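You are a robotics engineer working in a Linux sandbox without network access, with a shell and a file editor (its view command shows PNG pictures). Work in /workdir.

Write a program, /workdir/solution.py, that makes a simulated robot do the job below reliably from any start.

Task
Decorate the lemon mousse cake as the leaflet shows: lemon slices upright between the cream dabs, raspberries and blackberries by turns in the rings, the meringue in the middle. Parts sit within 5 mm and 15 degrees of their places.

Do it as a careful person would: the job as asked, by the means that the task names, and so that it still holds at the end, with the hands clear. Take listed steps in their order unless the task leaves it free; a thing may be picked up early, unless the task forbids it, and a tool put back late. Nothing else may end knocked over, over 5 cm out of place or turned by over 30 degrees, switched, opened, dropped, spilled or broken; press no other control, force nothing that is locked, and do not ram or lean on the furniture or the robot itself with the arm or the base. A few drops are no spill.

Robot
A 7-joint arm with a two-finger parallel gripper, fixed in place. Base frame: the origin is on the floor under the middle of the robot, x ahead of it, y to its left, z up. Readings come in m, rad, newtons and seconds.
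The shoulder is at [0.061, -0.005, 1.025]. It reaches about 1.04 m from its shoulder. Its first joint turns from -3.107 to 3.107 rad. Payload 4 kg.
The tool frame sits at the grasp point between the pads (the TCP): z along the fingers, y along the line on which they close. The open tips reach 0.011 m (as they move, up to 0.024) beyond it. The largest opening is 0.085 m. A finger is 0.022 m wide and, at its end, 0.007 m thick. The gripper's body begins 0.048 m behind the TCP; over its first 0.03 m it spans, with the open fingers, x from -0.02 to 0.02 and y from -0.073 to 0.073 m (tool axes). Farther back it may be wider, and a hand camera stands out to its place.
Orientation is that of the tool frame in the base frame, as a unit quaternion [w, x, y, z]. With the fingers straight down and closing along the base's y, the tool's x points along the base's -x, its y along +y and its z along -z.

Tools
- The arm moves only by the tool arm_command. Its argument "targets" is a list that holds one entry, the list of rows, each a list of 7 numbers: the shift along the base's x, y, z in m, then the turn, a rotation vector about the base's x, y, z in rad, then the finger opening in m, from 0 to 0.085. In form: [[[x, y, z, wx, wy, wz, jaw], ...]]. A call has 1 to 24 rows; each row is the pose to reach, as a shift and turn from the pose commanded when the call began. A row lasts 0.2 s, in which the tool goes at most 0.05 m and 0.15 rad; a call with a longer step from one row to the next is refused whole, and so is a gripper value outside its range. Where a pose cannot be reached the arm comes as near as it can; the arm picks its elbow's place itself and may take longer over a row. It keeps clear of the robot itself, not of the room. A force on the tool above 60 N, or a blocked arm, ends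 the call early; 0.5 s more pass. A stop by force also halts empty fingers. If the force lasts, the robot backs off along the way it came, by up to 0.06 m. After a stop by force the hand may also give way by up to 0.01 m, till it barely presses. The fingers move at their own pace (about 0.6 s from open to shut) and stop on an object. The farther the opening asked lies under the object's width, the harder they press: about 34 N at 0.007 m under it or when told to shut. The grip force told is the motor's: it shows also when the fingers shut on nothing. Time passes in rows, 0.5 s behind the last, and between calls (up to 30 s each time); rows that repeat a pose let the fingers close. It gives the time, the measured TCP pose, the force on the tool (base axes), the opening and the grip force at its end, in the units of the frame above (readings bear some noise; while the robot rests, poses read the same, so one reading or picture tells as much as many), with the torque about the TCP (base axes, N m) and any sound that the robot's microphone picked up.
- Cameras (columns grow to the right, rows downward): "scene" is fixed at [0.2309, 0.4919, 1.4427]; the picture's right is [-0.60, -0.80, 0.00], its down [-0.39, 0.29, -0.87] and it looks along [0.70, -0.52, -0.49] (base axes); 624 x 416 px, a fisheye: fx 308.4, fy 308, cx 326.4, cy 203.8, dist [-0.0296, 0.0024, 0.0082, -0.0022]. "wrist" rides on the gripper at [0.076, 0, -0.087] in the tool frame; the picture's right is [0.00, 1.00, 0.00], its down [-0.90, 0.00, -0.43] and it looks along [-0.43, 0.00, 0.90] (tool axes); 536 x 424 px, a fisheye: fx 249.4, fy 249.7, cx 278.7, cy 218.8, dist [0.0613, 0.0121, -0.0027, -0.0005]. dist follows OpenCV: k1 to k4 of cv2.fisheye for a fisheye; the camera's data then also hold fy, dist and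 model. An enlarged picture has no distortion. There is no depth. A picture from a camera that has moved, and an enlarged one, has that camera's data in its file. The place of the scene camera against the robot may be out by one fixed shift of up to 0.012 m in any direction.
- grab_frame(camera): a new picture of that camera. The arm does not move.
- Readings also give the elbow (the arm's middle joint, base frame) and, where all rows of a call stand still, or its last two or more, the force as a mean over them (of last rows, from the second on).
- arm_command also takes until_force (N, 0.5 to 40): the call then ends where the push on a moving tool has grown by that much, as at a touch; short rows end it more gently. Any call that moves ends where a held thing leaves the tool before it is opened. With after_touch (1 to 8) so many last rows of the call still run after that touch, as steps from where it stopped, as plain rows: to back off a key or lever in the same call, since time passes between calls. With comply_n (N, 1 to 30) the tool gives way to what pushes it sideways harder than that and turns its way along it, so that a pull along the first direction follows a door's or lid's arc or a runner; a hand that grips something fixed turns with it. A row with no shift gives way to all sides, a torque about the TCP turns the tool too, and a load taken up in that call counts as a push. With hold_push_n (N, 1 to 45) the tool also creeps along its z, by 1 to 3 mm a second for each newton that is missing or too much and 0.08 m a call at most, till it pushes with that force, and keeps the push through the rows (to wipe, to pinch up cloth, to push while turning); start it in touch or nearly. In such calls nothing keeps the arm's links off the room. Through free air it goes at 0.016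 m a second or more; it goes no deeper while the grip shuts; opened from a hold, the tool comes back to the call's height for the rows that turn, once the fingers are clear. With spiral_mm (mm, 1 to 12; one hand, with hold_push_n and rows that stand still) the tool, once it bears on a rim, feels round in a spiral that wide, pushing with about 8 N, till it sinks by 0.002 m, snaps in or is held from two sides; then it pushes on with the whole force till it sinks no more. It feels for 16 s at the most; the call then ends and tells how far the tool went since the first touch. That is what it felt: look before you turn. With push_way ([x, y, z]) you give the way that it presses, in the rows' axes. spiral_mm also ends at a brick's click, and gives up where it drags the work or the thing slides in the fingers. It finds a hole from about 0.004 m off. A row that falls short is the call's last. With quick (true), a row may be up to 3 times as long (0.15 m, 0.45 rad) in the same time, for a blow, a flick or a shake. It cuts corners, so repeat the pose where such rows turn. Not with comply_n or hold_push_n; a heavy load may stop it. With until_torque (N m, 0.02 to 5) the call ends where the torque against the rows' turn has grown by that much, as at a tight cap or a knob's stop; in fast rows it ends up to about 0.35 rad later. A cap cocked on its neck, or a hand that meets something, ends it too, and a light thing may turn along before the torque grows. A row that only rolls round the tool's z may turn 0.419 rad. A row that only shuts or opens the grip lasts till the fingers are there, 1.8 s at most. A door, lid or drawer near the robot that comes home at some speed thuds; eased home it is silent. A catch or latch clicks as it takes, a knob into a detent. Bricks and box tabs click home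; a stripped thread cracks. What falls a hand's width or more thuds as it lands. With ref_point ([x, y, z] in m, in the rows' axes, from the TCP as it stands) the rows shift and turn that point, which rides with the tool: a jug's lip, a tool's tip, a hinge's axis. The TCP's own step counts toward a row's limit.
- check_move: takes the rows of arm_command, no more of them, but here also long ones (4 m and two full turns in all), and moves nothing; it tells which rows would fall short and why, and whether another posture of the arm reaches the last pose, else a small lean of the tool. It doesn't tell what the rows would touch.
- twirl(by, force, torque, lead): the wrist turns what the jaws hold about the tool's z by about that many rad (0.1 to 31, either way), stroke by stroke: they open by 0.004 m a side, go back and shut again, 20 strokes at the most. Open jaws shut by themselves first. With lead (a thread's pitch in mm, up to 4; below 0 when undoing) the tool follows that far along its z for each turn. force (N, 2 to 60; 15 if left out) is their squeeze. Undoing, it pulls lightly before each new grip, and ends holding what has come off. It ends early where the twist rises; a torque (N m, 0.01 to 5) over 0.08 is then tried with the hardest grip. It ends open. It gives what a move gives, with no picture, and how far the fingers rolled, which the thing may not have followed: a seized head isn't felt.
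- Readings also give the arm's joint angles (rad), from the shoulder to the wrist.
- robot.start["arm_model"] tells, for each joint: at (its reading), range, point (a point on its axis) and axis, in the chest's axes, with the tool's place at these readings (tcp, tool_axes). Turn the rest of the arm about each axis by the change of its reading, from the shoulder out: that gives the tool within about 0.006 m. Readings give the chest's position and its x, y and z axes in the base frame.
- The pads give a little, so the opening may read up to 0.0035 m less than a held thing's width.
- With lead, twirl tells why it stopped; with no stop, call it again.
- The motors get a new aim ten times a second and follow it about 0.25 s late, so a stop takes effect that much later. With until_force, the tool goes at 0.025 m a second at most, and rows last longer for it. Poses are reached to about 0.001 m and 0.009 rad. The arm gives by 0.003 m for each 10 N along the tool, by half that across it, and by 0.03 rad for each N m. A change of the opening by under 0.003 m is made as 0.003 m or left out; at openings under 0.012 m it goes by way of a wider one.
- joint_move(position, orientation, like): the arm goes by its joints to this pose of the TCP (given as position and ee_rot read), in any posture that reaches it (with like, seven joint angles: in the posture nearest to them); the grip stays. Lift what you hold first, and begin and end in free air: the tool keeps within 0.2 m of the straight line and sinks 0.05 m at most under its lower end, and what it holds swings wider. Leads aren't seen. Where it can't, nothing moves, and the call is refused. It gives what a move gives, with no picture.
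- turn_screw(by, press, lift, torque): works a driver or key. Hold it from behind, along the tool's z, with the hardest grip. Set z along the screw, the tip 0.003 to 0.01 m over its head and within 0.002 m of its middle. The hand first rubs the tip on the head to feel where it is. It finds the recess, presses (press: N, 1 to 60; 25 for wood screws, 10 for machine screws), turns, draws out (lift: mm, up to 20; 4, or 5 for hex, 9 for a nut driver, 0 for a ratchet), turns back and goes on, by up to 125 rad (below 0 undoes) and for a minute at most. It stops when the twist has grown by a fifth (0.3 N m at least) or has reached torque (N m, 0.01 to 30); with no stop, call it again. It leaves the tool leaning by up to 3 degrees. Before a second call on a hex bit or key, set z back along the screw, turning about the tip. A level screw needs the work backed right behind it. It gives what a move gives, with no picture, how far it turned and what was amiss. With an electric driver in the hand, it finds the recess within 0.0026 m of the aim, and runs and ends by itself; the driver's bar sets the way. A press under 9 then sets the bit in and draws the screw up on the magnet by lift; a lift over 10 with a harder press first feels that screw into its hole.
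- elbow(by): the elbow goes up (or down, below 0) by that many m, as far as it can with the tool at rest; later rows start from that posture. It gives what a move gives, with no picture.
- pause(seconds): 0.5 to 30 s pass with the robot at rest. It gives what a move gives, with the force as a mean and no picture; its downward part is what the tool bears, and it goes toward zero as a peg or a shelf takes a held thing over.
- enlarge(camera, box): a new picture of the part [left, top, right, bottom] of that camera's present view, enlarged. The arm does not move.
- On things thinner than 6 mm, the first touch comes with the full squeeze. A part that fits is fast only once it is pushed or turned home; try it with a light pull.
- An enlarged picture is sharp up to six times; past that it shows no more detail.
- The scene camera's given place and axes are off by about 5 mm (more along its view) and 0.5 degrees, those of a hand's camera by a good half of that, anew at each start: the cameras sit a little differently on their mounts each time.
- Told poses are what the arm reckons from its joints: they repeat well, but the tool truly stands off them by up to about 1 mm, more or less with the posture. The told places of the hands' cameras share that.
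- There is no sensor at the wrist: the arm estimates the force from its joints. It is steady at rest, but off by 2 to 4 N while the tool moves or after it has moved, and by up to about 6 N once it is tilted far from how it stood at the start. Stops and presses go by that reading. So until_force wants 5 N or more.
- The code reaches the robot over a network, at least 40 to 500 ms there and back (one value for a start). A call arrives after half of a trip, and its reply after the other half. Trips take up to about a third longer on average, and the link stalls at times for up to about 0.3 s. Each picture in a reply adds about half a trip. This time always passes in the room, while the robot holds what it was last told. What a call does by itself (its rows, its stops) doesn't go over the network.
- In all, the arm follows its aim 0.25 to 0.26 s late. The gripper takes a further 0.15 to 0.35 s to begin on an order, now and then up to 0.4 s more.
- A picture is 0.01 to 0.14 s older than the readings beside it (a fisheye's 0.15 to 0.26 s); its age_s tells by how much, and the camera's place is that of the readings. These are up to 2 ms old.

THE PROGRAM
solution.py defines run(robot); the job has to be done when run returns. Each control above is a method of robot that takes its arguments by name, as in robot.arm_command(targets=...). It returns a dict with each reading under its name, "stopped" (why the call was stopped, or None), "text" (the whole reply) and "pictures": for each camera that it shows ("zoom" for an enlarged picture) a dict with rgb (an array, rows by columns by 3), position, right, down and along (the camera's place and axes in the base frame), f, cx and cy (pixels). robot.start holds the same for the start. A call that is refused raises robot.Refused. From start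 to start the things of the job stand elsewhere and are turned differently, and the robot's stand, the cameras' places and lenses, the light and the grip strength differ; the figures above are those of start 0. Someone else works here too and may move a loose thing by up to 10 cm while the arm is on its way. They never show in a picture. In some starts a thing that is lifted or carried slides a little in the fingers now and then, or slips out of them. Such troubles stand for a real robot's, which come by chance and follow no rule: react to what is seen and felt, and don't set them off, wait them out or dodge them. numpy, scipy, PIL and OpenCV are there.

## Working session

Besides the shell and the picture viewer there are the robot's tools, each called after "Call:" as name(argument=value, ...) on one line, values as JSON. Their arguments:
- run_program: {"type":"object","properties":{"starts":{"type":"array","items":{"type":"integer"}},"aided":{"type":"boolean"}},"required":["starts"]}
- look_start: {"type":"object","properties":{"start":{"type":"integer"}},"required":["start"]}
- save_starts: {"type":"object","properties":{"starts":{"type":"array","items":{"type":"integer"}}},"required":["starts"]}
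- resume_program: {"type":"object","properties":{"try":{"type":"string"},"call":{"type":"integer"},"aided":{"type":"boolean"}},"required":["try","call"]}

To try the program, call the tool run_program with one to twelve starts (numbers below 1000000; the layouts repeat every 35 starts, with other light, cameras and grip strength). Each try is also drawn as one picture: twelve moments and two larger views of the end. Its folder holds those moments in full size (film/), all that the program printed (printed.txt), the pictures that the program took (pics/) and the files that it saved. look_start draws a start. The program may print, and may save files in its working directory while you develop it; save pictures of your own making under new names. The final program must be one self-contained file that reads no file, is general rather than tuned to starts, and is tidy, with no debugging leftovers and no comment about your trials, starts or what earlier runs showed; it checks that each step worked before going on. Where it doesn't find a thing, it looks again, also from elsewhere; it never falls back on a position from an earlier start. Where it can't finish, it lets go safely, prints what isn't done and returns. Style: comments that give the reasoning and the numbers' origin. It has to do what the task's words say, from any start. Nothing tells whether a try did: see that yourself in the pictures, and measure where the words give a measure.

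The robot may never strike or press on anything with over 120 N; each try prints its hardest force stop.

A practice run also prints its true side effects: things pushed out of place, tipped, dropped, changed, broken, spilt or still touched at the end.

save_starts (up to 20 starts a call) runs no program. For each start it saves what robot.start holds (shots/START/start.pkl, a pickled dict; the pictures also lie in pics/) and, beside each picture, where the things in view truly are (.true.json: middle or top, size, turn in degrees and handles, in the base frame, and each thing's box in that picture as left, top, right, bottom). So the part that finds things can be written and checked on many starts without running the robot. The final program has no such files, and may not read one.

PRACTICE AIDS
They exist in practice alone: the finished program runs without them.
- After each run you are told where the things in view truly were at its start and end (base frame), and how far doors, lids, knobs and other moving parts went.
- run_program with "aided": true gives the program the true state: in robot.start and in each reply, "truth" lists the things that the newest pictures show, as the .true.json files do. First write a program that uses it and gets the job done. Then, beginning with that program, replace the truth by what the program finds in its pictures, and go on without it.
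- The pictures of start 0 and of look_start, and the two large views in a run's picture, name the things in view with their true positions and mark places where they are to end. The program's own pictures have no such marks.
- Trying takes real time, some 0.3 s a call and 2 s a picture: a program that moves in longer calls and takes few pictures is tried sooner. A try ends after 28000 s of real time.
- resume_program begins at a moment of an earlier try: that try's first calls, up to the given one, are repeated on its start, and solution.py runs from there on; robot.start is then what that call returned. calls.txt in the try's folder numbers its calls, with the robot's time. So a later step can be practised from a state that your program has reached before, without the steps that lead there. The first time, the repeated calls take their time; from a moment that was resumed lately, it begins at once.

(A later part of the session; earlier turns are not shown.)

```bash
cd /workdir/dev && cat src/20*.py && cat harness.py
```

```text
# ------------------------------------------------------------------ hand and arm

OPEN = 0.085


def tip_depth(opening):
    """How far the tips reach beyond the TCP: 11 mm open, 24 mm shut, on a 57.5 mm link's arc."""
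    return np.sqrt(0.0575 ** 2 - (opening / 2 - 0.0057) ** 2) - 0.033


def box_points(low, high, spacing):
    """Points all over the faces of a box."""
    ticks = [np.linspace(a, b, 2 + int((b - a) / spacing)) for a, b in zip(low, high)]
    grid = np.stack(np.meshgrid(*ticks), -1).reshape(-1, 3)
    return grid[(np.isclose(grid, low) | np.isclose(grid, high)).any(1)]


def hand_boxes(opening):
    """The hand as boxes (low corner, high corner, point spacing) in the tool frame.

    Fingers and knuckles follow the robot's description and the hand camera's picture;
    the bulk behind them is given about 5 mm more than it has.
    """
    tip, half = tip_depth(opening), opening / 2
    boxes = []
    for x, outer, z0, z1, spacing in ((0.011, 0.0075, 0.038, 0.0, 0.005),
                                      (0.011, 0.014, 0.038, 0.005, 0.007),
                                      (0.015, 0.031, 0.066, 0.033, 0.011)):
        boxes.append(((-x, half, tip - z0), (x, half + outer, tip - z1), spacing))
        boxes.append(((-x, -half - outer, tip - z0), (x, -half, tip - z1), spacing))
    return boxes + [((-0.023, half - 0.004, -0.090), (0.023, 0.076, -0.038), 0.015),  # knuckles
                    ((-0.023, -0.076, -0.090), (0.023, 0.004 - half, -0.038), 0.015),
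                    ((-0.033, -0.040, -0.100), (0.033, 0.040, -0.070), 0.020),   # palm
                    ((-0.047, -0.047, -0.330), (0.047, 0.047, -0.090), 0.030),   # body, wrist
                    ((-0.058, -0.021, -0.129), (-0.033, 0.021, -0.081), 0.020),  # plug
                    ((0.058, -0.022, -0.122), (0.103, 0.022, -0.076), 0.015),    # camera
                    ((0.035, -0.049, -0.179), (0.082, 0.049, -0.136), 0.020)]    # its mount


@lru_cache
def hand_points(opening):
    return np.vstack([box_points(*box) for box in hand_boxes(opening)])


class Arm:
    """Moves the tool and knows where the arm reaches."""

    def __init__(self, robot):
        self.robot = robot
        self.read(robot.start)
        self.aim, self.opening = self.pose, min(self.width, OPEN)
        model = robot.start["arm_model"]
        joints = np.array(model["point"])
        self.shoulder = joints[1] + robot.start["chest position"]
        self.upper_arm = np.linalg.norm(joints[3] - joints[1])
        self.forearm = np.linalg.norm(joints[5] - joints[3])
        self.hand = np.linalg.norm(model["tcp"] - joints[5])
        # 8 mm short of the stretched arm leaves the elbow bent by 0.3 rad.
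        self.reach = self.upper_arm + self.forearm - 0.008

    def read(self, reply):
        w, x, y, z = reply["ee_rot"]
        self.pose = Pose(np.array(reply["position"], float),
                         Rotation.from_quat([x, y, z, w]).as_matrix())
        self.width, self.squeeze = reply["grip_width"], reply["grip_force"]
        self.push = reply.get("mean force", reply["contact_force"])[2]
        self.angles = reply["joint angles"]

    def wrist(self, pose):
        """The wrist's place as seen from the shoulder."""
        return pose.p - self.hand * pose.R[:, 2] - self.shoulder

    def joints(self, pose):
        """Elbow bend and the three wrist angles, with the elbow straight above the arm's line."""
        a, b, wrist = self.upper_arm, self.forearm, self.wrist(pose)
        elbow = np.arccos(np.clip((wrist @ wrist - a * a - b * b) / (2 * a * b), -1, 1))
        slope = (np.arctan2(np.hypot(*wrist[:2]), wrist[2]) + elbow
                 - np.arctan2(b * np.sin(elbow), a + b * np.cos(elbow)))
        out = level(heading(wrist))
        forearm = np.sin(slope) * out + np.cos(slope) * UP
        x, y, z = pose.R.T
        hinge = unit(np.cross(forearm, z) + 1e-9)
        return (elbow, angle_between(hinge, np.cross(UP, out)), angle_between(forearm, z),
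                np.arctan2(x @ hinge, -y @ hinge))

    def strain(self, pose):
        """0 for an easy posture, growing towards the joints' ends, infinite if out of reach.

        The bounds keep 0.15 to 0.35 rad from the ends in arm_model and from the straight wrist.
        """
        if np.linalg.norm(self.wrist(pose)) > self.reach:
            return np.inf
        elbow, twist, bend, roll = self.joints(pose)
        if elbow > 2.35 or twist > 1.6 or not 0.35 < bend < 1.88 or abs(roll) > 2.7:
            return np.inf
        return (max(0, 0.6 - elbow) + max(0, 0.7 - bend) + max(0, bend - 1.65)
                + max(0, abs(roll) - 2.0) + 0.05 * abs(roll))

    def lean_and_heading(self, pose, roll):
        """Splits a tool's turn into a lean and a heading, unwound as the last joint is."""
        across = np.cross(-UP, pose.R[:, 2])
        lean = across * angle_between(-UP, pose.R[:, 2]) / max(np.linalg.norm(across), 1e-9)
        near = heading(self.wrist(pose)) + roll
        return np.r_[lean, near + wrap(heading(turn(-lean) @ pose.R[:, 0]) - near)]

    def path(self, goal, height=None, step=0.04):
        """Poses one row apart up to goal: straight, or by way of that height of the TCP."""
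        start = self.lean_and_heading(self.aim, self.angles[6])
        end = self.lean_and_heading(goal, self.joints(goal)[3])
        corners = [np.r_[self.aim.p, start], np.r_[goal.p, end]]
        if height is not None:
            corners[1:1] = [np.r_[c[:2], max(c[2], height), c[3:]] for c in corners]
        poses = []
        for a, b in zip(corners, corners[1:]):
            rows = max(np.linalg.norm((b - a)[:3]) / step, np.linalg.norm((b - a)[3:]) / 0.12)
            for c in np.linspace(a, b, int(np.ceil(rows)) + 1)[1:]:
                poses.append(self.drawn_in(Pose(c[:3], turn(c[3:6]) @ tool_axes(c[6]))))
        return poses[:-1] + [goal]

    def drawn_in(self, pose):
        """The pose, drawn level towards the shoulder as far as the arm's length demands."""
        wrist = self.wrist(pose)
        excess = np.hypot(*wrist[:2]) - np.sqrt(max(self.reach ** 2 - wrist[2] ** 2, 0))
        return pose.shifted(-max(excess, 0) * level(heading(wrist)))

    def command(self, poses):
        """One call. Its rows count from the pose last commanded, which self.aim keeps track of."""
        rows = [[*(pose.p - self.aim.p), *rotvec(pose.R @ self.aim.R.T), self.opening]
                for pose in poses]
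        try:
            reply = self.robot.arm_command(targets=[[[float(v) for v in row] for row in rows]])
        except self.robot.Refused as refusal:
            raise Trouble(f"a move was refused: {refusal}")
        self.read(reply)
        miss = np.r_[self.pose.p - poses[-1].p, rotvec(self.pose.R @ poses[-1].R.T)]
        if reply["stopped"] or np.linalg.norm(miss[:3]) > 0.005 or np.linalg.norm(miss[3:]) > 0.05:
            self.aim = self.pose
            raise Trouble(f"a move ended early: {reply['stopped'] or 'out of reach'}")
        # The arm stops some 0.3 mm off at random; only what persists is worth correcting.
        self.aim = poses[-1].nudged(0.25 * miss)

    def follow(self, poses, opening=None):
        """Runs through the poses and lets the arm settle for two rows at the last."""
        if opening is not None:
            self.opening = opening
        for first in range(0, len(poses), 22):
            batch = poses[first:first + 22]
            self.command(batch + batch[-1:] * 2)

    def move(self, goal, step=0.04, opening=None):
        self.follow(self.path(goal, step=step), opening)

    def untangle(self):
        """If the shoulder is turned round backwards, the first joint soon meets its end.

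        Then the arm rises and changes to the posture that the reach above is reckoned for.
        """
        way = heading(self.wrist(self.pose))
        if self.angles[1] < 0 and abs(wrap(self.angles[0] - way)) > 1.5:
            height = max(self.shoulder[2] + 0.1, self.aim.p[2])
            self.move(Pose(np.r_[self.aim.p[:2], height], self.aim.R))
            goal = Pose(0.53 * level(way) + height * UP, tool_axes(way))
            elbow, _, bend, roll = self.joints(goal)
            x, y, z, w = Rotation.from_matrix(goal.R).as_quat().tolist()
            with suppress(self.robot.Refused):
                self.read(self.robot.joint_move(
                    position=goal.p.tolist(), orientation=[w, x, y, z],
                    like=[float(angle) for angle in (way, 0.4, 0, elbow, 0, bend, roll)]))
                self.aim = self.pose

    def jaws(self, opening):
        self.opening = opening
        self.command([self.aim])

    def squeezes(self, count):
        """Fresh readings of the grip force: up to 0.2 N if empty, else good to about 0.35 N."""
        for _ in range(count):
            self.read(self.robot.pause(seconds=0.5))
            yield self.squeeze

    def feels_something(self):
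        return self.squeeze > 0.35 or any(squeeze > 0.35 for squeeze in self.squeezes(8))



# ---- development harness (never part of the final file)
import pickle as _pk, time as _time, traceback as _tb
_LOG = []; _OUT = []
def say(*a):
    _OUT.append('[%s %.0f] ' % (_Rec.n, _Rec.clock) + ' '.join(str(np.round(x, 4)) if isinstance(x, (np.ndarray, float)) else str(x) for x in a))
def err(part):
    """estimate minus truth of the part's centre, mm, and the true tilt"""
    T = [t for t in (_Rec.truth or []) if part.kind.name in t['name'] and 'rack' not in t['name']]
    if not T: return '-'
    H = {'meringue': .032, 'lemon slice': .025, 'raspberry': .021, 'blackberry': .025}[part.kind.name]
    c = part.pose(H / 2 * UP); t = min(T, key=lambda t: np.linalg.norm(t['centre'] - c))
    return 'err %s t%s' % (np.round((c - t['centre']) * 1e3, 1), t['tilt'])
def report(job):
    for p in job.places: say('final', p.kind.name, p in job.world.placed, err(p.moved(job.world.cake)))
class _Rec:
    n = 0; clock = 0; tag = ''; truth = {}
    def __init__(s, r):
        s._r = r; s.start = r.start; s.Refused = r.Refused
        _LOG.append(dict(call='start', n=0, reply={k: v for k, v in r.start.items()}))
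    def __getattr__(s, name):
        f = getattr(s._r, name)
        def g(**kw):
            r = f(**kw); _Rec.n += 1; _Rec.clock = r.get('clock', _Rec.clock)
            if r.get('truth') is not None: _Rec.truth = r['truth']
            rr = dict(r)
            if rr.get('pictures'):
                rr['pictures'] = {k: {a: b for a, b in v.items() if a != 'rgb'} for k, v in r['pictures'].items()}
            _LOG.append(dict(call=name, n=_Rec.n, kw=kw, reply=rr, tag=_Rec.tag))
            return r
        return g
_main = run
def run(robot):
    try: _main(_Rec(robot))
    except Exception: say(_tb.format_exc()); print(_tb.format_exc()[-600:])
    finally:
        _pk.dump(_LOG, open('log.pkl', 'wb')); open('out.txt', 'w').write('\n'.join(_OUT) + '\n')
```

```bash
cd /workdir/dev && cat src/30*.py src/40*.py src/50*.py
```

```text
# ------------------------------------------------------------------ pictures

class View:
    """One picture of the hand camera, with the geometry to measure in it."""

    def __init__(self, picture, camera, opening):
        self.rgb = np.asarray(picture["rgb"], np.float32)
        self.camera, self.opening = camera, opening
        self.told = Pose(np.array(picture["position"], float), Rotation.from_matrix(
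            np.column_stack([picture[k] for k in ("right", "down", "along")])).as_matrix())
        self.focal = np.array([picture["f"], picture.get("fy", picture["f"])], float)
        self.centre = np.array([picture["cx"], picture["cy"]]) - 0.5  # told from the corner
        self.size = np.array(self.rgb.shape[1::-1])
        self.bend = None
        if picture.get("model") == "fisheye":
            theta = np.linspace(0, 1.6, 801)
            self.bend = theta, theta * np.polyval([*picture["dist"][::-1], 1], theta ** 2)

    @property
    def tool(self):
        return self.told * self.camera.told_mount.inverse()

    @property
    def eye(self):
        return self.tool * self.camera.mount

    def project(self, points):
        v = self.eye.inverse()(points)
        if self.bend is None:
            return v[..., :2] / np.maximum(v[..., 2:], 1e-3) * self.focal + self.centre
        off = np.maximum(np.linalg.norm(v[..., :2], axis=-1, keepdims=True), 1e-9)
        radius = np.interp(np.arctan2(off, v[..., 2:]), *self.bend)
        return v[..., :2] / off * radius * self.focal + self.centre

    def rays(self, pixels):
        v = (pixels - self.centre) / self.focal
        radius = np.maximum(np.linalg.norm(v, axis=-1, keepdims=True), 1e-9)
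        theta = np.arctan(radius) if self.bend is None else np.interp(radius, *self.bend[::-1])
        return np.concatenate([v / radius * np.sin(theta), np.cos(theta)], -1) @ self.eye.R.T

    def on_level(self, pixels, z):
        """Where the pixels' rays come down to height z."""
        rays = self.rays(pixels)
        return self.eye.p + rays * (z - self.eye.p[2]) / np.minimum(rays[..., 2:], -1e-3)

    def scale(self, point):
        """Pixels for each metre at that point."""
        step = 0.001 * self.eye.R[:, 0]
        return np.linalg.norm(self.project(point + step) - self.project(point)) / 0.001

    @staticmethod
    def sample(image, pixels):
        """The image's values at these pixels, 0 outside it."""
        grid = np.asarray(pixels, np.float32)
        rows = grid.reshape(-1, *grid.shape[-2:]) if grid.ndim > 1 else grid.reshape(1, 1, 2)
        values = cv2.remap(image, rows, None, cv2.INTER_LINEAR)
        return values.reshape(grid.shape[:-1] + image.shape[2:])

    @cached_property
    def free(self):
        """1 where the picture shows the room: not the hand, not the fisheye's black corners."""
        mask = np.ones(self.rgb.shape[:2], np.uint8)
        for box in hand_boxes(self.opening)[:9]:
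            pixels = self.project(self.tool(box_points(*box)))
            cv2.fillConvexPoly(mask, cv2.convexHull(np.int32(pixels.round())), 0)
        if self.bend is not None:
            v, u = np.indices(mask.shape)
            mask[np.hypot(u - self.centre[0], v - self.centre[1]) > 1.12 * self.focal[0]] = 0
        return cv2.erode(mask, np.ones((5, 5)), borderValue=0).astype(np.float32)

    def shows(self, points):
        return self.sample(self.free, self.project(points)) > 0.99

    @cached_property
    def log(self):
        """Logarithms of red, green and blue: their differences hardly change with the light."""
        return np.log(cv2.GaussianBlur(self.rgb, (0, 0), 0.7) / self.camera.white + 8)

    @cached_property
    def yellow(self):
        """About 0.8 on glaze and rind, 0.3 on wood, 0.1 on cream, 0 on white things."""
        return 1 - np.exp(np.minimum(self.log[..., 2] - self.log[..., 1], 0))

    @cached_property
    def warm(self):
        """Red over blue: about 0.5 on wood and on the meringue, 0 on white things."""
        return self.log[..., 0] - self.log[..., 2]

    @cached_property
    def purple(self):
        """Lack of green: 0.4 and more on both kinds of berry, about 0 or less on all else."""
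        return (self.log[..., 0] + self.log[..., 2]) / 2 - self.log[..., 1]


class Camera:
    """The hand camera. Its true mount differs from the told one and is measured at the start."""

    def __init__(self, robot, arm):
        self.robot, self.arm = robot, arm
        self.readings = []
        self.white = np.ones(3, np.float32)
        self.lens = self.view(robot.start["pictures"]["wrist"])
        self.mount = self.told_mount

    def view(self, picture):
        view = View(picture, self, self.arm.width)
        # The tool's pose is read with more noise than the camera's, so their relation is averaged.
        self.readings.append(self.arm.pose.inverse() * view.told)
        self.told_mount = Pose(np.mean([m.p for m in self.readings], 0), Rotation.from_matrix(
            np.array([m.R for m in self.readings])).mean().as_matrix())
        return view

    def frame(self):
        return self.view(self.robot.grab_frame(camera="wrist")["pictures"]["wrist"])

    def zoom(self, point, radius):
        """An enlarged picture of what lies within radius of the point."""
        lens = self.lens
        lens.told = self.arm.pose * self.told_mount
        pixels = lens.project(point + radius * np.vstack([lens.eye.R.T[:2], -lens.eye.R.T[:2]]))
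        half = min(np.ptp(pixels, axis=0).max(), lens.size.min()) / 2
        middle = np.clip(lens.project(point), half, lens.size - half)
        box = [int(v) for v in (*(middle - half), *(middle + half))]
        return self.view(self.robot.enlarge(camera="wrist", box=box)["pictures"]["zoom"])


# ------------------------------------------------------------------ fitting outlines

def hull_outline(view, points, spacing):
    """Points along the outline of a convex body in this view, and their outward normals."""
    order = cv2.convexHull(np.float32(view.project(points)), returnPoints=False)[:, 0]
    corners = points[np.r_[order, order[0]]]
    pixels = view.project(corners)
    run = np.r_[0, np.cumsum(np.linalg.norm(np.diff(pixels, axis=0), axis=1))]
    step = spacing * view.scale(points.mean(0))
    at = np.arange(step / 2, run[-1], step)
    side = np.searchsorted(run, at) - 1
    along = corners[side + 1] - corners[side]
    outline = corners[side] + along * ((at - run[side]) / np.diff(run)[side])[:, None]
    normals = unit(np.cross(along, outline - view.eye.p))
    outward = np.sign(np.sum(normals * (outline - points.mean(0)), 1))
    return outline, normals * outward[:, None]


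def tube_outline(view, middle, radius, thickness, count, side):
    """The outer (side 1) or inner (side -1) outline of a level ring of round section."""
    spokes = level(around(count))
    line = middle + radius * spokes
    normals = side * unit(np.cross(line - view.eye.p, np.cross(UP, spokes)))
    return line + thickness * normals, normals


def find_edges(view, image, points, normals, reach):
    """Along each normal: how far off the image falls most steeply, and by how much.

    In an image of several channels a change of any sign counts.
    """
    pixel = 1 / view.scale(points.mean(0))
    reach = max(reach, 2 * pixel)
    step = max(pixel / 2, reach / 16)
    blur = max(1.2 * pixel, reach / 8) / step
    count = int(reach / step + 2 * blur)
    offsets = np.arange(-count, count + 1) * step
    pixels = view.project(points[:, None] + offsets[:, None] * normals[:, None])
    slope = ndimage.gaussian_filter1d(view.sample(image, pixels), blur, 1, 1, mode="nearest")
    slope = -slope if image.ndim == 2 else np.linalg.norm(slope, axis=2)
    # Of two like edges the nearer one wins.
    best = np.argmax((slope * (1 - 0.4 * (offsets / offsets[-1]) ** 2))[:, 1:-1], 1) + 1
    before, peak, after = (slope[np.arange(len(best)), best + k] for k in (-1, 0, 1))
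    shift = np.clip((before - after) / np.minimum(2 * (before - 2 * peak + after), -1e-9), -1, 1)
    return offsets[best] + step * shift, peak * blur * np.sqrt(2 * np.pi)


def lever_rows(points, normals, origin):
    """How far each point goes along its normal for a shift and a turn about origin."""
    return np.hstack([normals, np.cross(points - origin, normals)])


def robust_step(rows, offsets, weights, noise, freedom):
    """Least squares that lose interest in offsets far beyond noise.

    freedom is how far each unknown is expected to be off; 0 holds it fixed.
    """
    scaled, step = rows * freedom, np.zeros(rows.shape[1])
    for width in (8, 4, 2, 1, 1, 1):
        w = weights / (1 + ((offsets - scaled @ step) / (width * noise)) ** 2) ** 2 / noise ** 2
        step = np.linalg.solve(scaled.T * w @ scaled + np.eye(len(step)), scaled.T * w @ offsets)
    return step * freedom


# ------------------------------------------------------------------ the cake

# The cake's frame has its origin in the middle of the glaze and its x along a slice's slot.
# The sizes were measured in hand-camera pictures from several sides.
CAKE_RADIUS, CAKE_HEIGHT, PLATE_RADIUS = 0.100, 0.078, 0.1165
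RING_ORBIT, RING_RADIUS, CENTRE_RING_RADIUS, CREAM_RADIUS = 0.076, 0.0144, 0.0204, 0.0033
SLOT_ORBIT, DAB_HEIGHT = 0.067, 0.010
RINGS = ([(np.zeros(3), CENTRE_RING_RADIUS)]
         + [(RING_ORBIT * level(a + np.pi / 6), RING_RADIUS) for a in around(6)])


def cake_edges(view, cake, reach):
    """The glaze's edges at the rim and the cream rings: points, normals, offsets, weights."""
    parts = [tube_outline(view, cake(-0.0013 * UP), CAKE_RADIUS, 0, 120, 1)]
    for middle, radius in RINGS:
        for side in (1, -1):
            points, normals = tube_outline(view, cake(middle + 0.0027 * UP), radius,
                                           CREAM_RADIUS, 36, side)
            parts.append((points, -normals))
    points, normals = map(np.vstack, zip(*parts))
    shown = view.shows(points)
    if shown.sum() < 60:
        raise Trouble("the cake is not in view")
    points, normals = points[shown], normals[shown]
    offsets, fall = find_edges(view, view.yellow, points, normals, reach)
    return points, normals, offsets, 1.0 * (fall > 0.15)


def fit_cake(view, cake, reaches=(0.006, 0.004, 0.002, 0.002), rise=0.0):
    """The cake's pose near this guess, or None. Its height may change by about rise."""
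    noise = 0.0003 + 0.3 / view.scale(cake.p)
    try:
        for reach in reaches:
            points, normals, offsets, weights = cake_edges(view, cake, reach)
            cake = cake.nudged(robust_step(lever_rows(points, normals, cake.p), offsets, weights,
                                           noise, np.array([0.01, 0.01, rise, 0, 0, 0.1])))
        _, _, offsets, weights = cake_edges(view, cake, 0.003)
    except Trouble:
        return None
    # Glare and the parts on the cake hide up to half of the edges; a wrong pose meets a fifth.
    fit_cake.quality = np.mean(weights * (np.abs(offsets) < 2 * noise))
    return cake if fit_cake.quality > 0.4 else None


def circle_through(points):
    """Middle and radius of the circle on which most of these points lie."""
    def circle(some):
        x, y, c = np.linalg.lstsq(np.c_[2 * some, np.ones(len(some))], np.sum(some ** 2, 1))[0]
        return np.array([x, y]), np.sqrt(max(c + x * x + y * y, 1e-9))

    def near(middle, radius):
        return np.abs(np.linalg.norm(points - middle, axis=1) - radius) < 0.012 * np.ptp(points)

    points, random = points - (mean := points.mean(0)), np.random.default_rng(0)
    on = max((near(*circle(random.choice(points, 3))) for _ in range(150)), key=np.sum)
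    middle, radius = circle(points[on])
    return middle + mean, radius


def find_cake(view):
    """A big yellow disc with the pattern of cream rings; its size tells how far down it is."""
    for threshold in (0.55, 0.65, 0.45):
        mask = np.uint8((view.yellow > threshold) * view.free)
        contours = cv2.findContours(mask, cv2.RETR_EXTERNAL, cv2.CHAIN_APPROX_NONE)[0]
        for contour in sorted((c for c in contours if len(c) > 150), key=len, reverse=True)[:3]:
            rim = view.on_level(contour[:, 0], view.eye.p[2] - 1) - view.eye.p
            middle, radius = circle_through(rim[:, :2])
            top = view.eye.p + np.r_[middle, -1] * CAKE_RADIUS / radius
            if not 0.12 < view.eye.p[2] - top[2] < 0.6:
                continue
            spokes = level(around(24))
            cream = np.vstack([m + r * spokes + 0.004 * UP for m, r in RINGS[1:]])
            glaze = np.vstack([m + 0.4 * r * spokes for m, r in RINGS[1:]])

            def contrast(cake):
                return (view.sample(view.yellow, view.project(cake(glaze))).sum()
                        - view.sample(view.yellow, view.project(cake(cream))).sum())

            guess = max((Pose(top, turn(yaw * UP)) for yaw in around(40) / 6), key=contrast)
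            cake = fit_cake(view, guess, rise=0.01)
            if cake is not None:
                return cake
    return None


def fingertip_edges(view, reach):
    """The outlines of the two pads: 22 mm wide, 7 mm thick, their corners rounded by 5 mm."""
    tip, arc = tip_depth(view.opening), np.linspace(0, np.pi / 2, 7)
    corner = np.c_[0.006 + 0.005 * np.cos(arc), tip - 0.005 + 0.005 * np.sin(arc)]
    face = np.vstack([corner, [0.011, tip - 0.037]])
    face = np.vstack([face, face * [-1, 1]])
    parts = []
    for side in (1, -1):
        pad = np.vstack([np.insert(face, 1, side * (view.opening / 2 + y), 1)
                         for y in (0.0002, 0.0072)])
        points, normals = hull_outline(view, view.tool(pad), 0.001)
        # Only towards the gap and the tip is there no finger behind the pad.
        clear = ((side * normals @ view.tool.R[:, 1] < 0.3)
                 & (view.tool.inverse()(points)[:, 2] > tip - 0.022))
        parts.append((points[clear], normals[clear]))
    points, normals = map(np.vstack, zip(*parts))
    offsets, change = find_edges(view, view.log, points, normals, reach)
    return points, normals, offsets, 1.0 * (change > 0.2)


def calibrate(camera, cake, cake_views, finger_view):
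    """Fits the camera's mount and the cake together, and returns the cake.

    The cake, seen from several sides, tells how the camera is turned. The fingertips tell
    where it sits, to a quarter of a millimetre. The mount is told to about 3 mm and 0.3 degrees.
    """
    freedom = np.array([0.01, 0.01, 0.01, 0, 0, 0.1] + [0.004] * 3 + [0.006] * 3)
    stages = [(reach, cake_views) for reach in (0.008, 0.005, 0.003, 0.002)]
    stages += [(reach, cake_views + [finger_view]) for reach in (0.002, 0.002, 0.0015)]
    for reach, views in stages:
        rows, offsets, weights = [], [], []
        for view in views:
            on_hand = view is finger_view
            points, normals, offset, weight = (fingertip_edges(view, reach) if on_hand
                                               else cake_edges(view, cake, reach))
            by_eye = -lever_rows(points, normals, view.eye.p)
            rows.append(np.hstack([lever_rows(points, normals, cake.p) * (not on_hand),
                                   by_eye[:, :3] @ view.tool.R, by_eye[:, 3:] @ view.tool.R]))
            offsets.append(offset)
            # The pads' edges are some ten times truer than those of piped cream.
            weights.append(weight * (100 if on_hand else 1))
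        step = robust_step(np.vstack(rows), np.concatenate(offsets), np.concatenate(weights),
                           0.0004, freedom)
        cake, camera.mount = cake.nudged(step[:6]), camera.mount.nudged(step[6:])
    # The top of the cream rings is as good as white, which gives the colour cast.
    tops = cake(np.vstack([m + r * level(around(24)) + 0.006 * UP for m, r in RINGS]))
    cream = np.median(np.vstack([view.sample(view.rgb, view.project(tops))[view.shows(tops)]
                                 for view in cake_views]), 0)
    camera.white = cream / cream.mean()
    return cake
```

```bash
cd /workdir/dev && cat src/60*.py src/65*.py
```

```text
# ------------------------------------------------------------------ the parts

def turned_body(*profile):
    """Points on a round body from (height, radius) pairs in mm."""
    return np.vstack([r * level(around(24)) + h * UP for h, r in profile]) / 1000


def half_disc(length, thickness, height):
    arc = np.linspace(0, np.pi, 25)
    return np.vstack([np.c_[length / 2 * np.cos(arc), np.full(25, y), height * np.sin(arc)]
                      for y in (-thickness / 2, thickness / 2)])


DROPS = (0.0015, 0.0025, 0.0035)  # heights to let go from: the arm's own errors reach 1 mm


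@dataclass(eq=False)
class Grip:
    """A way to close the fingers on a part. The openings follow from its width there."""
    width: float
    waist: float  # the height on the part's axis at which the pads bear
    bites: tuple  # how far the tips may reach past that point, best first
    holds: tuple  # how far under the width to ask for, in turn, until the part is felt
    alongs: tuple = (0, 0.003, -0.003)  # how far from the pads' middle the point may lie
    turns: tuple = ((0, 0, 0),)  # turns of the part that bring the closing line to y
    drops: tuple = DROPS
    cost: float = 0.0

    @property
    def wide(self):
        """To go round the part: it is measured to 2 mm, and the arm strays by 1 mm."""
        return self.width + 0.0105

    @property
    def free(self):
        """To let go: the fingers stop up to 1 mm off, and the pads spring back."""
        return self.width + (0.0065 if self.width > 0.01 else 0.009)

    @property
    def near(self):
        """Just clear of it. Changes under 3 mm and openings under 12 mm are not made as asked."""
        return max(self.width + 0.003, 0.016)


@dataclass(eq=False)
class Kind:
    """A kind of part. Its frame has the origin in the middle of its foot and z upwards."""
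    name: str
    body: np.ndarray  # points whose hull is its outline
    grips: tuple

    @property
    def middle(self):
        return 0.45 * self.body[:, 2].max() * UP


def mm(*lengths):
    return tuple(length / 1000 for length in lengths)


# The shapes were measured in hand-camera pictures from several sides. The pads bear on the
# widest part of the round things, and on a slice above the rack's pockets and the cream.
BERRY = turned_body((30, 8.3), (80, 9), (200, 9.6), (350, 9.8), (500, 9.6), (650, 9), (800, 7.7),
                    (920, 5.4), (990, 3.7))  # heights in thousandths of the whole
GENTLY = mm(0.1, 0.2, 0.3, 0.3, 0.4, 0.4, 0.5, 0.5, 0.6, 0.6)  # 1 mm under gives 20 N
FIRMLY = mm(0.4, 0.6, 0.7, 0.8, 0.9, 1.0, 1.2, 1.4)
RASPBERRY = Kind("raspberry", BERRY * [1, 1, 0.021], (Grip(0.0196, 0.008, mm(3, 2, 1), GENTLY),))
BLACKBERRY = Kind("blackberry", BERRY * [1, 1, 0.025], (Grip(0.0196, 0.009, mm(3, 2, 1), GENTLY),))
MERINGUE = Kind("meringue", turned_body((0, 14.2), (3, 15.1), (9, 15.2), (20, 10.3), (32, 0.6)),
                (Grip(0.0302, 0.008, mm(1.5, 0.5), FIRMLY),))
QUARTER = np.pi / 2
SLICE = Kind("lemon slice", half_disc(0.050, 0.005, 0.025), (
    Grip(0.005, 0.019, mm(5, 3), mm(0.4, 0.4, 0.6, 0.8, 0.8)),  # by its faces
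    # One that lies flat is taken by its two ends with the pads' corners, and tipped upright.
    # The pads then reach 12 mm and more below its foot, so it has to fall that far.
    Grip(0.050, 0.0005, mm(4, 2, 1), FIRMLY, mm(0, 6, -6, 9.6, -9.6), ((0, 0, QUARTER),),
         DROPS + mm(7, 10, 12, 14, 16), cost=0.5),
    # If its ends cannot be got at, it is first moved elsewhere by its foot and its top.
    Grip(0.025, 0.0125, mm(4, 2, 1), FIRMLY, mm(0, 6, -6),
         ((QUARTER, 0, 0), (-QUARTER, 0, 0)), cost=0.5)))


@dataclass(eq=False)
class Part:
    kind: Kind
    pose: Pose
    grip: Grip = None  # if it is held

    @property
    def middle(self):
        return self.pose(self.kind.middle)

    @property
    def axis(self):
        return self.pose.R[:, 2]

    @property
    def tilt(self):
        return angle_between(self.axis, UP)

    @property
    def upright(self):
        return self.tilt < 0.01

    @property
    def points(self):
        return self.pose(self.kind.body)

    def moved(self, by):
        return Part(self.kind, by * self.pose)


def apart(a, b):
    return np.linalg.norm(a.middle - b.middle)


def colour_mask(view, kind):
    """The pixels that have this kind's colour."""
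    if kind is SLICE:
        return view.yellow > 0.38
    if kind is MERINGUE:
        return (view.warm > 0.18) & (view.purple < 0.05) & (view.yellow < 0.5)
    red = (view.purple > 0.18) & (view.warm > 0.6)
    if kind is RASPBERRY:
        return red
    # A blackberry's shaded side is hardly purple, so being dark counts too.
    green = view.log[..., 1]
    dark = np.clip(np.median(green[view.free > 0]) - green, 0, 1.6)
    return (view.purple + 0.05 * dark > 0.11) & ~ndimage.binary_dilation(red, iterations=3)


def blobs(view, mask, near, bridge, least):
    """The mask's patches as arrays of pixels. Sizes are in m, as they show at the point near."""
    scale = view.scale(near)
    mask = np.uint8(mask * view.free)
    speck = max(1, int(0.0012 * scale))
    mask = cv2.morphologyEx(mask, cv2.MORPH_OPEN, np.ones((speck, speck)))
    joined = cv2.distanceTransform(1 - mask, cv2.DIST_L2, 3) <= bridge / 2 * scale
    count, labels = cv2.connectedComponents(np.uint8(joined))
    v, u = np.nonzero(mask)
    patches = (np.c_[u, v][labels[v, u] == k] for k in range(1, count))
    return [patch for patch in patches if len(patch) > (least * scale) ** 2]


def tangent_planes(view, pixels):
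    """Planes through the camera that touch a patch all round, as rows of normal and distance.

    Where the hand or the picture's border cuts the patch there is no plane.
    """
    corners = cv2.convexHull(pixels.astype(np.int32))[:, 0]
    rays = view.rays(corners)
    middle = unit(rays.mean(0))
    right = unit(np.cross(view.eye.R[:, 1], middle))
    ways = level(around(32)) @ np.array([right, np.cross(middle, right), middle])
    reach = rays / (rays @ middle)[:, None] @ ways.T
    normals = unit(ways - reach.max(0)[:, None] * middle)
    whole = view.sample(cv2.erode(view.free, np.ones((5, 5))), corners[reach.argmax(0)]) > 0.99
    return np.c_[normals, normals @ view.eye.p][whole]


def patch_planes(view, part):
    """The tangent planes of the patch of the part's colour that lies where the part is thought."""
    # A highlight may cut a slice's rind in two, some 10 mm apart; the next slice is 26 mm off.
    bridge = 0.015 if part.kind is SLICE else 0.002
    expected = view.project(part.middle)
    patches = blobs(view, colour_mask(view, part.kind), part.middle, bridge, 0.008)
    patch = min(patches, key=lambda p: np.linalg.norm(p.mean(0) - expected), default=None)
    if patch is None or np.linalg.norm(patch.mean(0) - expected) > 0.025 * view.scale(part.middle):
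        raise Trouble(f"the {part.kind.name} is not where it was")
    return tangent_planes(view, patch)


def edge_planes(view, part, reach):
    """Tangent planes from the changes of colour near the part's expected outline."""
    points, normals = hull_outline(view, part.points, 0.002)
    # Brightness counts little, or the part's shadow would be taken for the part.
    colour = np.dstack([view.warm, view.yellow, 0.25 * view.log[..., 1]])
    offsets, change = find_edges(view, colour, points, normals, reach)
    planes = np.c_[normals, np.sum(points * normals, 1) + offsets]
    return planes[view.shows(points) & (change > 0.05)]


def upper(planes, kind):
    """Leaves out the planes that touch a standing slice's foot, which a pocket or cream hides."""
    return planes[planes[:, 2] > -0.06] if kind is SLICE else planes


def plane_offsets(planes, part):
    """For each plane: the part's point nearest to it, and how far outside that it lies."""
    points = part.points
    touching = points[np.argmax(points @ planes[:, :3].T, 0)]
    return touching, planes[:, 3] - np.sum(touching * planes[:, :3], 1)


def fit_planes(planes, part, shift, twist):
    """The part moved into the planes, and the typical misfit. shift and twist are its freedom."""
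    for _ in range(5):
        touching, offsets = plane_offsets(planes, part)
        # The last unknown is by how much the patches are too big or too small all round.
        rows = np.c_[lever_rows(touching, planes[:, :3], part.pose.p), np.ones(len(planes))]
        step = robust_step(rows, offsets, 1.0, 0.0006, np.r_[shift, twist, 0.0001])
        part = Part(part.kind, part.pose.nudged(step[:6]))
    offsets = plane_offsets(planes, part)[1] - step[6]
    return part, np.sqrt(np.mean(np.minimum(offsets ** 2, 0.002 ** 2)))


def tilted(tilt, way):
    """A part's axes when it is tipped by tilt about its x, which points towards heading way."""
    return turn(way * UP) @ turn(tilt * level(0.0))


@lru_cache
def attitudes():
    return np.array([tilted(tilt, way) for tilt in np.radians(np.arange(0, 151, 10))
                     for way in around(36)])


def search_planes(planes, kind):
    """The pose, of all that the part may have, that fits the planes best, and its misfit."""
    normals = planes[:, :3]
    rest = planes[:, 3] - np.array([(normals @ R @ kind.body.T).max(1) for R in attitudes()])
    places = rest @ np.linalg.pinv(normals).T
    misfit = np.abs(rest - places @ normals.T).mean(1)
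    return min((fit_planes(planes, Part(kind, Pose(places[k], attitudes()[k])),
                           [0.01] * 3, [0.2] * 3) for k in np.argsort(misfit)[:40:4]),
               key=lambda fit: fit[1])


# ------------------------------------------------------------------ a slice's face

# On the glaze a slice is yellow on yellow, but its face has pale lines: five segments of flesh
# are parted by spokes 2 mm wide and bounded by pith from 21 to 23.5 mm off the foot's middle.
SEGMENT, SPOKE, PITH = np.pi / 5, 0.002, (0.02125, 0.02375)
FACE_MIDDLE = 0.011 * UP


@lru_cache
def face_borders():
    """Points on the borders of the pale lines, and the normals that point into these lines."""
    def ray(angle):
        return np.array([np.cos(angle), 0, np.sin(angle)])

    pairs = [(r * ray(a) - SPOKE / 2 * ray(a + side), ray(a + side))
             for a in SEGMENT * np.arange(1, 5) for side in (np.pi / 2, -np.pi / 2)
             for r in np.arange(0.007, 0.020, 0.002)]
    pairs += [(r * ray(a), side * ray(a)) for r, side in zip(PITH, (1, -1))
              for a in SEGMENT * (np.arange(5)[:, None] + [0.2, 0.4, 0.6, 0.8]).ravel()]
    return tuple(map(np.array, zip(*pairs)))


def shown_face(view, part):
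    """The borders on the face that is turned to the camera, and which of them show."""
    facing = unit(view.eye.p - part.middle) @ part.pose.R[:, 1]
    points, inward = face_borders()
    points = part.pose(points + [0, np.copysign(0.0025, facing), 0])
    # At under 15 degrees the lines run into one another.
    return points, inward @ part.pose.R.T, view.shows(points) & (abs(facing) > 0.26)


def face_likeness(view, part):
    """The correlation of picture and pattern, leaving out the foot, which is often hidden."""
    points, inward, shown = shown_face(view, part)
    upper = shown & (face_borders()[0][:, 2] > 0.008)
    pale, yellow = (view.sample(view.yellow, view.project(points + by * inward))[upper]
                    for by in (0.001, -0.001))
    contrast = yellow - pale
    return contrast.sum() / np.sqrt(np.sum(contrast ** 2 + 0.05 ** 2) * max(len(contrast), 60) + 1e-9)


def face_edges(view, part, reach):
    """The borders as the picture has them: points, normals, offsets, weights."""
    points, inward, shown = shown_face(view, part)
    normals = unit(np.cross(np.cross(inward, part.pose.R[:, 1]), points - view.eye.p))
    normals *= np.sign(np.sum(normals * inward, 1))[:, None]
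    offsets, fall = find_edges(view, view.yellow, points, normals, reach)
    return points, normals, offsets, 1.0 * shown * (fall > 0.08)


def fit_face(views, part, shift=(0.003,) * 3, twist=(0.1,) * 3):
    """The slice moved onto its lines, and how many points on their borders it meets."""
    for reach in (0.0015, 0.001, 0.001, 0.0007):
        points, normals, offsets, weights = map(np.concatenate, zip(
            *(face_edges(view, part, reach) for view in views)))
        step = robust_step(lever_rows(points, normals, part.pose.p), offsets, weights, 0.0002,
                           np.r_[shift, twist])
        part = Part(SLICE, part.pose.nudged(step))
    edges = [face_edges(view, part, 0.0007) for view in views]
    return part, sum(weights @ np.exp(-(offsets / 0.00025) ** 2) for *_, offsets, weights in edges)


@lru_cache
def face_templates():
    """The lines as they look from all sides, 1 mm to a pixel, and the slice's axes for each.

    The axes are given in a frame whose z is the line of sight.
    """
    ticks = (np.arange(102) - 50.5) * 0.0005
    grid = np.stack(np.meshgrid(ticks, ticks), -1)
    flat = turn(np.pi / 2 * level(0.0))
    axes = np.array([turn(slant * level(way)) @ turn(spin * UP) @ flat
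                     for slant, ways in ((0, 1), (0.45, 4), (0.7, 6), (0.9, 9), (1.07, 12), (1.2, 14))
                     for way in around(ways) / 2 for spin in around(30)])
    templates = []
    for R in axes:
        x, z = (grid @ np.linalg.inv(R[:2, ::2]).T + FACE_MIDDLE[::2]).T.swapaxes(1, 2)
        r, off = np.hypot(x, z), (np.arctan2(z, x) / SEGMENT + 0.5) % 1 - 0.5
        face = (r < PITH[1]) & (z > 0.003)
        pale = (r > PITH[0]) | (r * np.abs(off) * SEGMENT < SPOKE / 2)
        template = cv2.resize((pale - pale[face].mean()) * face, (51, 51), interpolation=cv2.INTER_AREA)
        templates.append(unit(cv2.GaussianBlur(template, (0, 0), 0.6).ravel()))
    return np.float32(templates), axes


def pale_lines(view, near):
    """How much less yellow each pixel is than what lies within 2 mm on both sides of it."""
    size = int(0.004 * view.scale(near)) | 1
    around_it = cv2.morphologyEx(view.yellow, cv2.MORPH_CLOSE,
                                 cv2.getStructuringElement(cv2.MORPH_ELLIPSE, (size, size)))
    return np.clip(around_it - view.yellow - 0.05, 0, 0.25) * view.free


def match_face(view, lines, near):
    """The slices that would best explain the pale lines within 15 mm of a point."""
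    sight = unit(near - view.eye.p)
    right = unit(np.cross(view.eye.R[:, 1], sight))
    frame = Pose(near, np.column_stack([right, np.cross(sight, right), sight]))
    ticks = np.arange(-40, 41) * 0.001
    grid = frame(np.stack(np.meshgrid(ticks, ticks, 0), -1)[:, :, 0])
    patch = view.sample(cv2.GaussianBlur(lines, (0, 0), 0.0005 * view.scale(near)), view.project(grid))
    templates, axes = face_templates()
    scores = np.lib.stride_tricks.sliding_window_view(patch, (51, 51)).reshape(31 * 31, -1) @ templates.T
    found = []
    for k in np.argsort(-scores.max(0))[:2]:
        middle = grid[25:-25, 25:-25].reshape(-1, 3)[scores[:, k].argmax()]
        # The picture does not tell whether the face slants away from the camera or towards it.
        for R in (axes[k], np.diag([1, 1, -1]) @ axes[k] @ np.diag([1, -1, 1])):
            R = frame.R @ R
            face = FACE_MIDDLE + [0, -np.copysign(0.0025, sight @ R[:, 1]), 0]
            found.append(Part(SLICE, Pose(middle - R @ face, R)))
    return found


def best_face(views, view, guesses, floor):
    """Of the guesses from one view the one that all views bear out best, or None."""
    fits = []
    for guess in guesses:
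        first = fit_face([view], guess)[0].pose
        # The pattern repeats from segment to segment, so the guess may be one of them off.
        fits += [fit_face(views, Part(SLICE, Pose(first.p, first.R @ turn([0, by, 0]))))
                 for by in (0, SEGMENT, -SEGMENT)]
    # One view tells the distance to 4 mm; what lies deeper than that in the floor is a mirage.
    return cheapest((-met, part) for part, met in fits
                    if np.min(part.points[:, 2] - floor(part.points)) > -0.005)[1]


def find_slices(views, centre, radius, floor, expected=()):
    """All slices within radius of centre whose faces show; the expected ones are tried first.

    floor gives the height of what is under some points.
    """
    lines = [pale_lines(view, centre) for view in views]
    found = []

    def accept(part):
        met = [face_likeness(view, part) for view in views]
        say('   face', part.pose.p, round(np.degrees(part.tilt)), np.array(met), err(part))  #DBG
        _LOG.append((part, met))  #DBG
        if max(met) < 0.7 or any(apart(part, other) < 0.0045 for other in found):
            return False
        found.append(part)
        for view, image in zip(views, lines):
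            outline = cv2.convexHull(np.int32(view.project(part.points)))
            cv2.fillConvexPoly(image, outline, 0)
            cv2.polylines(image, [outline], True, 0, int(0.004 * view.scale(centre)))
        return True

    for part in expected:
        accept(fit_face(views, part)[0])
    rim = centre + radius * level(around(24))
    unsearched = [cv2.fillConvexPoly(np.zeros_like(view.free), np.int32(view.project(rim)), 1)
                  for view in views]
    for _ in range(10):
        peaks = [cv2.minMaxLoc(cv2.GaussianBlur(image, (0, 0), 0.006 * view.scale(centre)) * mask)
                 for view, image, mask in zip(views, lines, unsearched)]
        k = np.argmax([peak[1] for peak in peaks])
        view, density, pixel = views[k], peaks[k][1], peaks[k][3]
        if density < 0.015:  # a face gives 0.03 to 0.08
            break
        guesses = match_face(view, lines[k], view.on_level(np.array(pixel), centre[2]))
        part = best_face(views, view, guesses, floor)
        if not (part and accept(part)):
            cv2.circle(unsearched[k], pixel, int(0.015 * view.scale(centre)), 0, -1)
    return found
```

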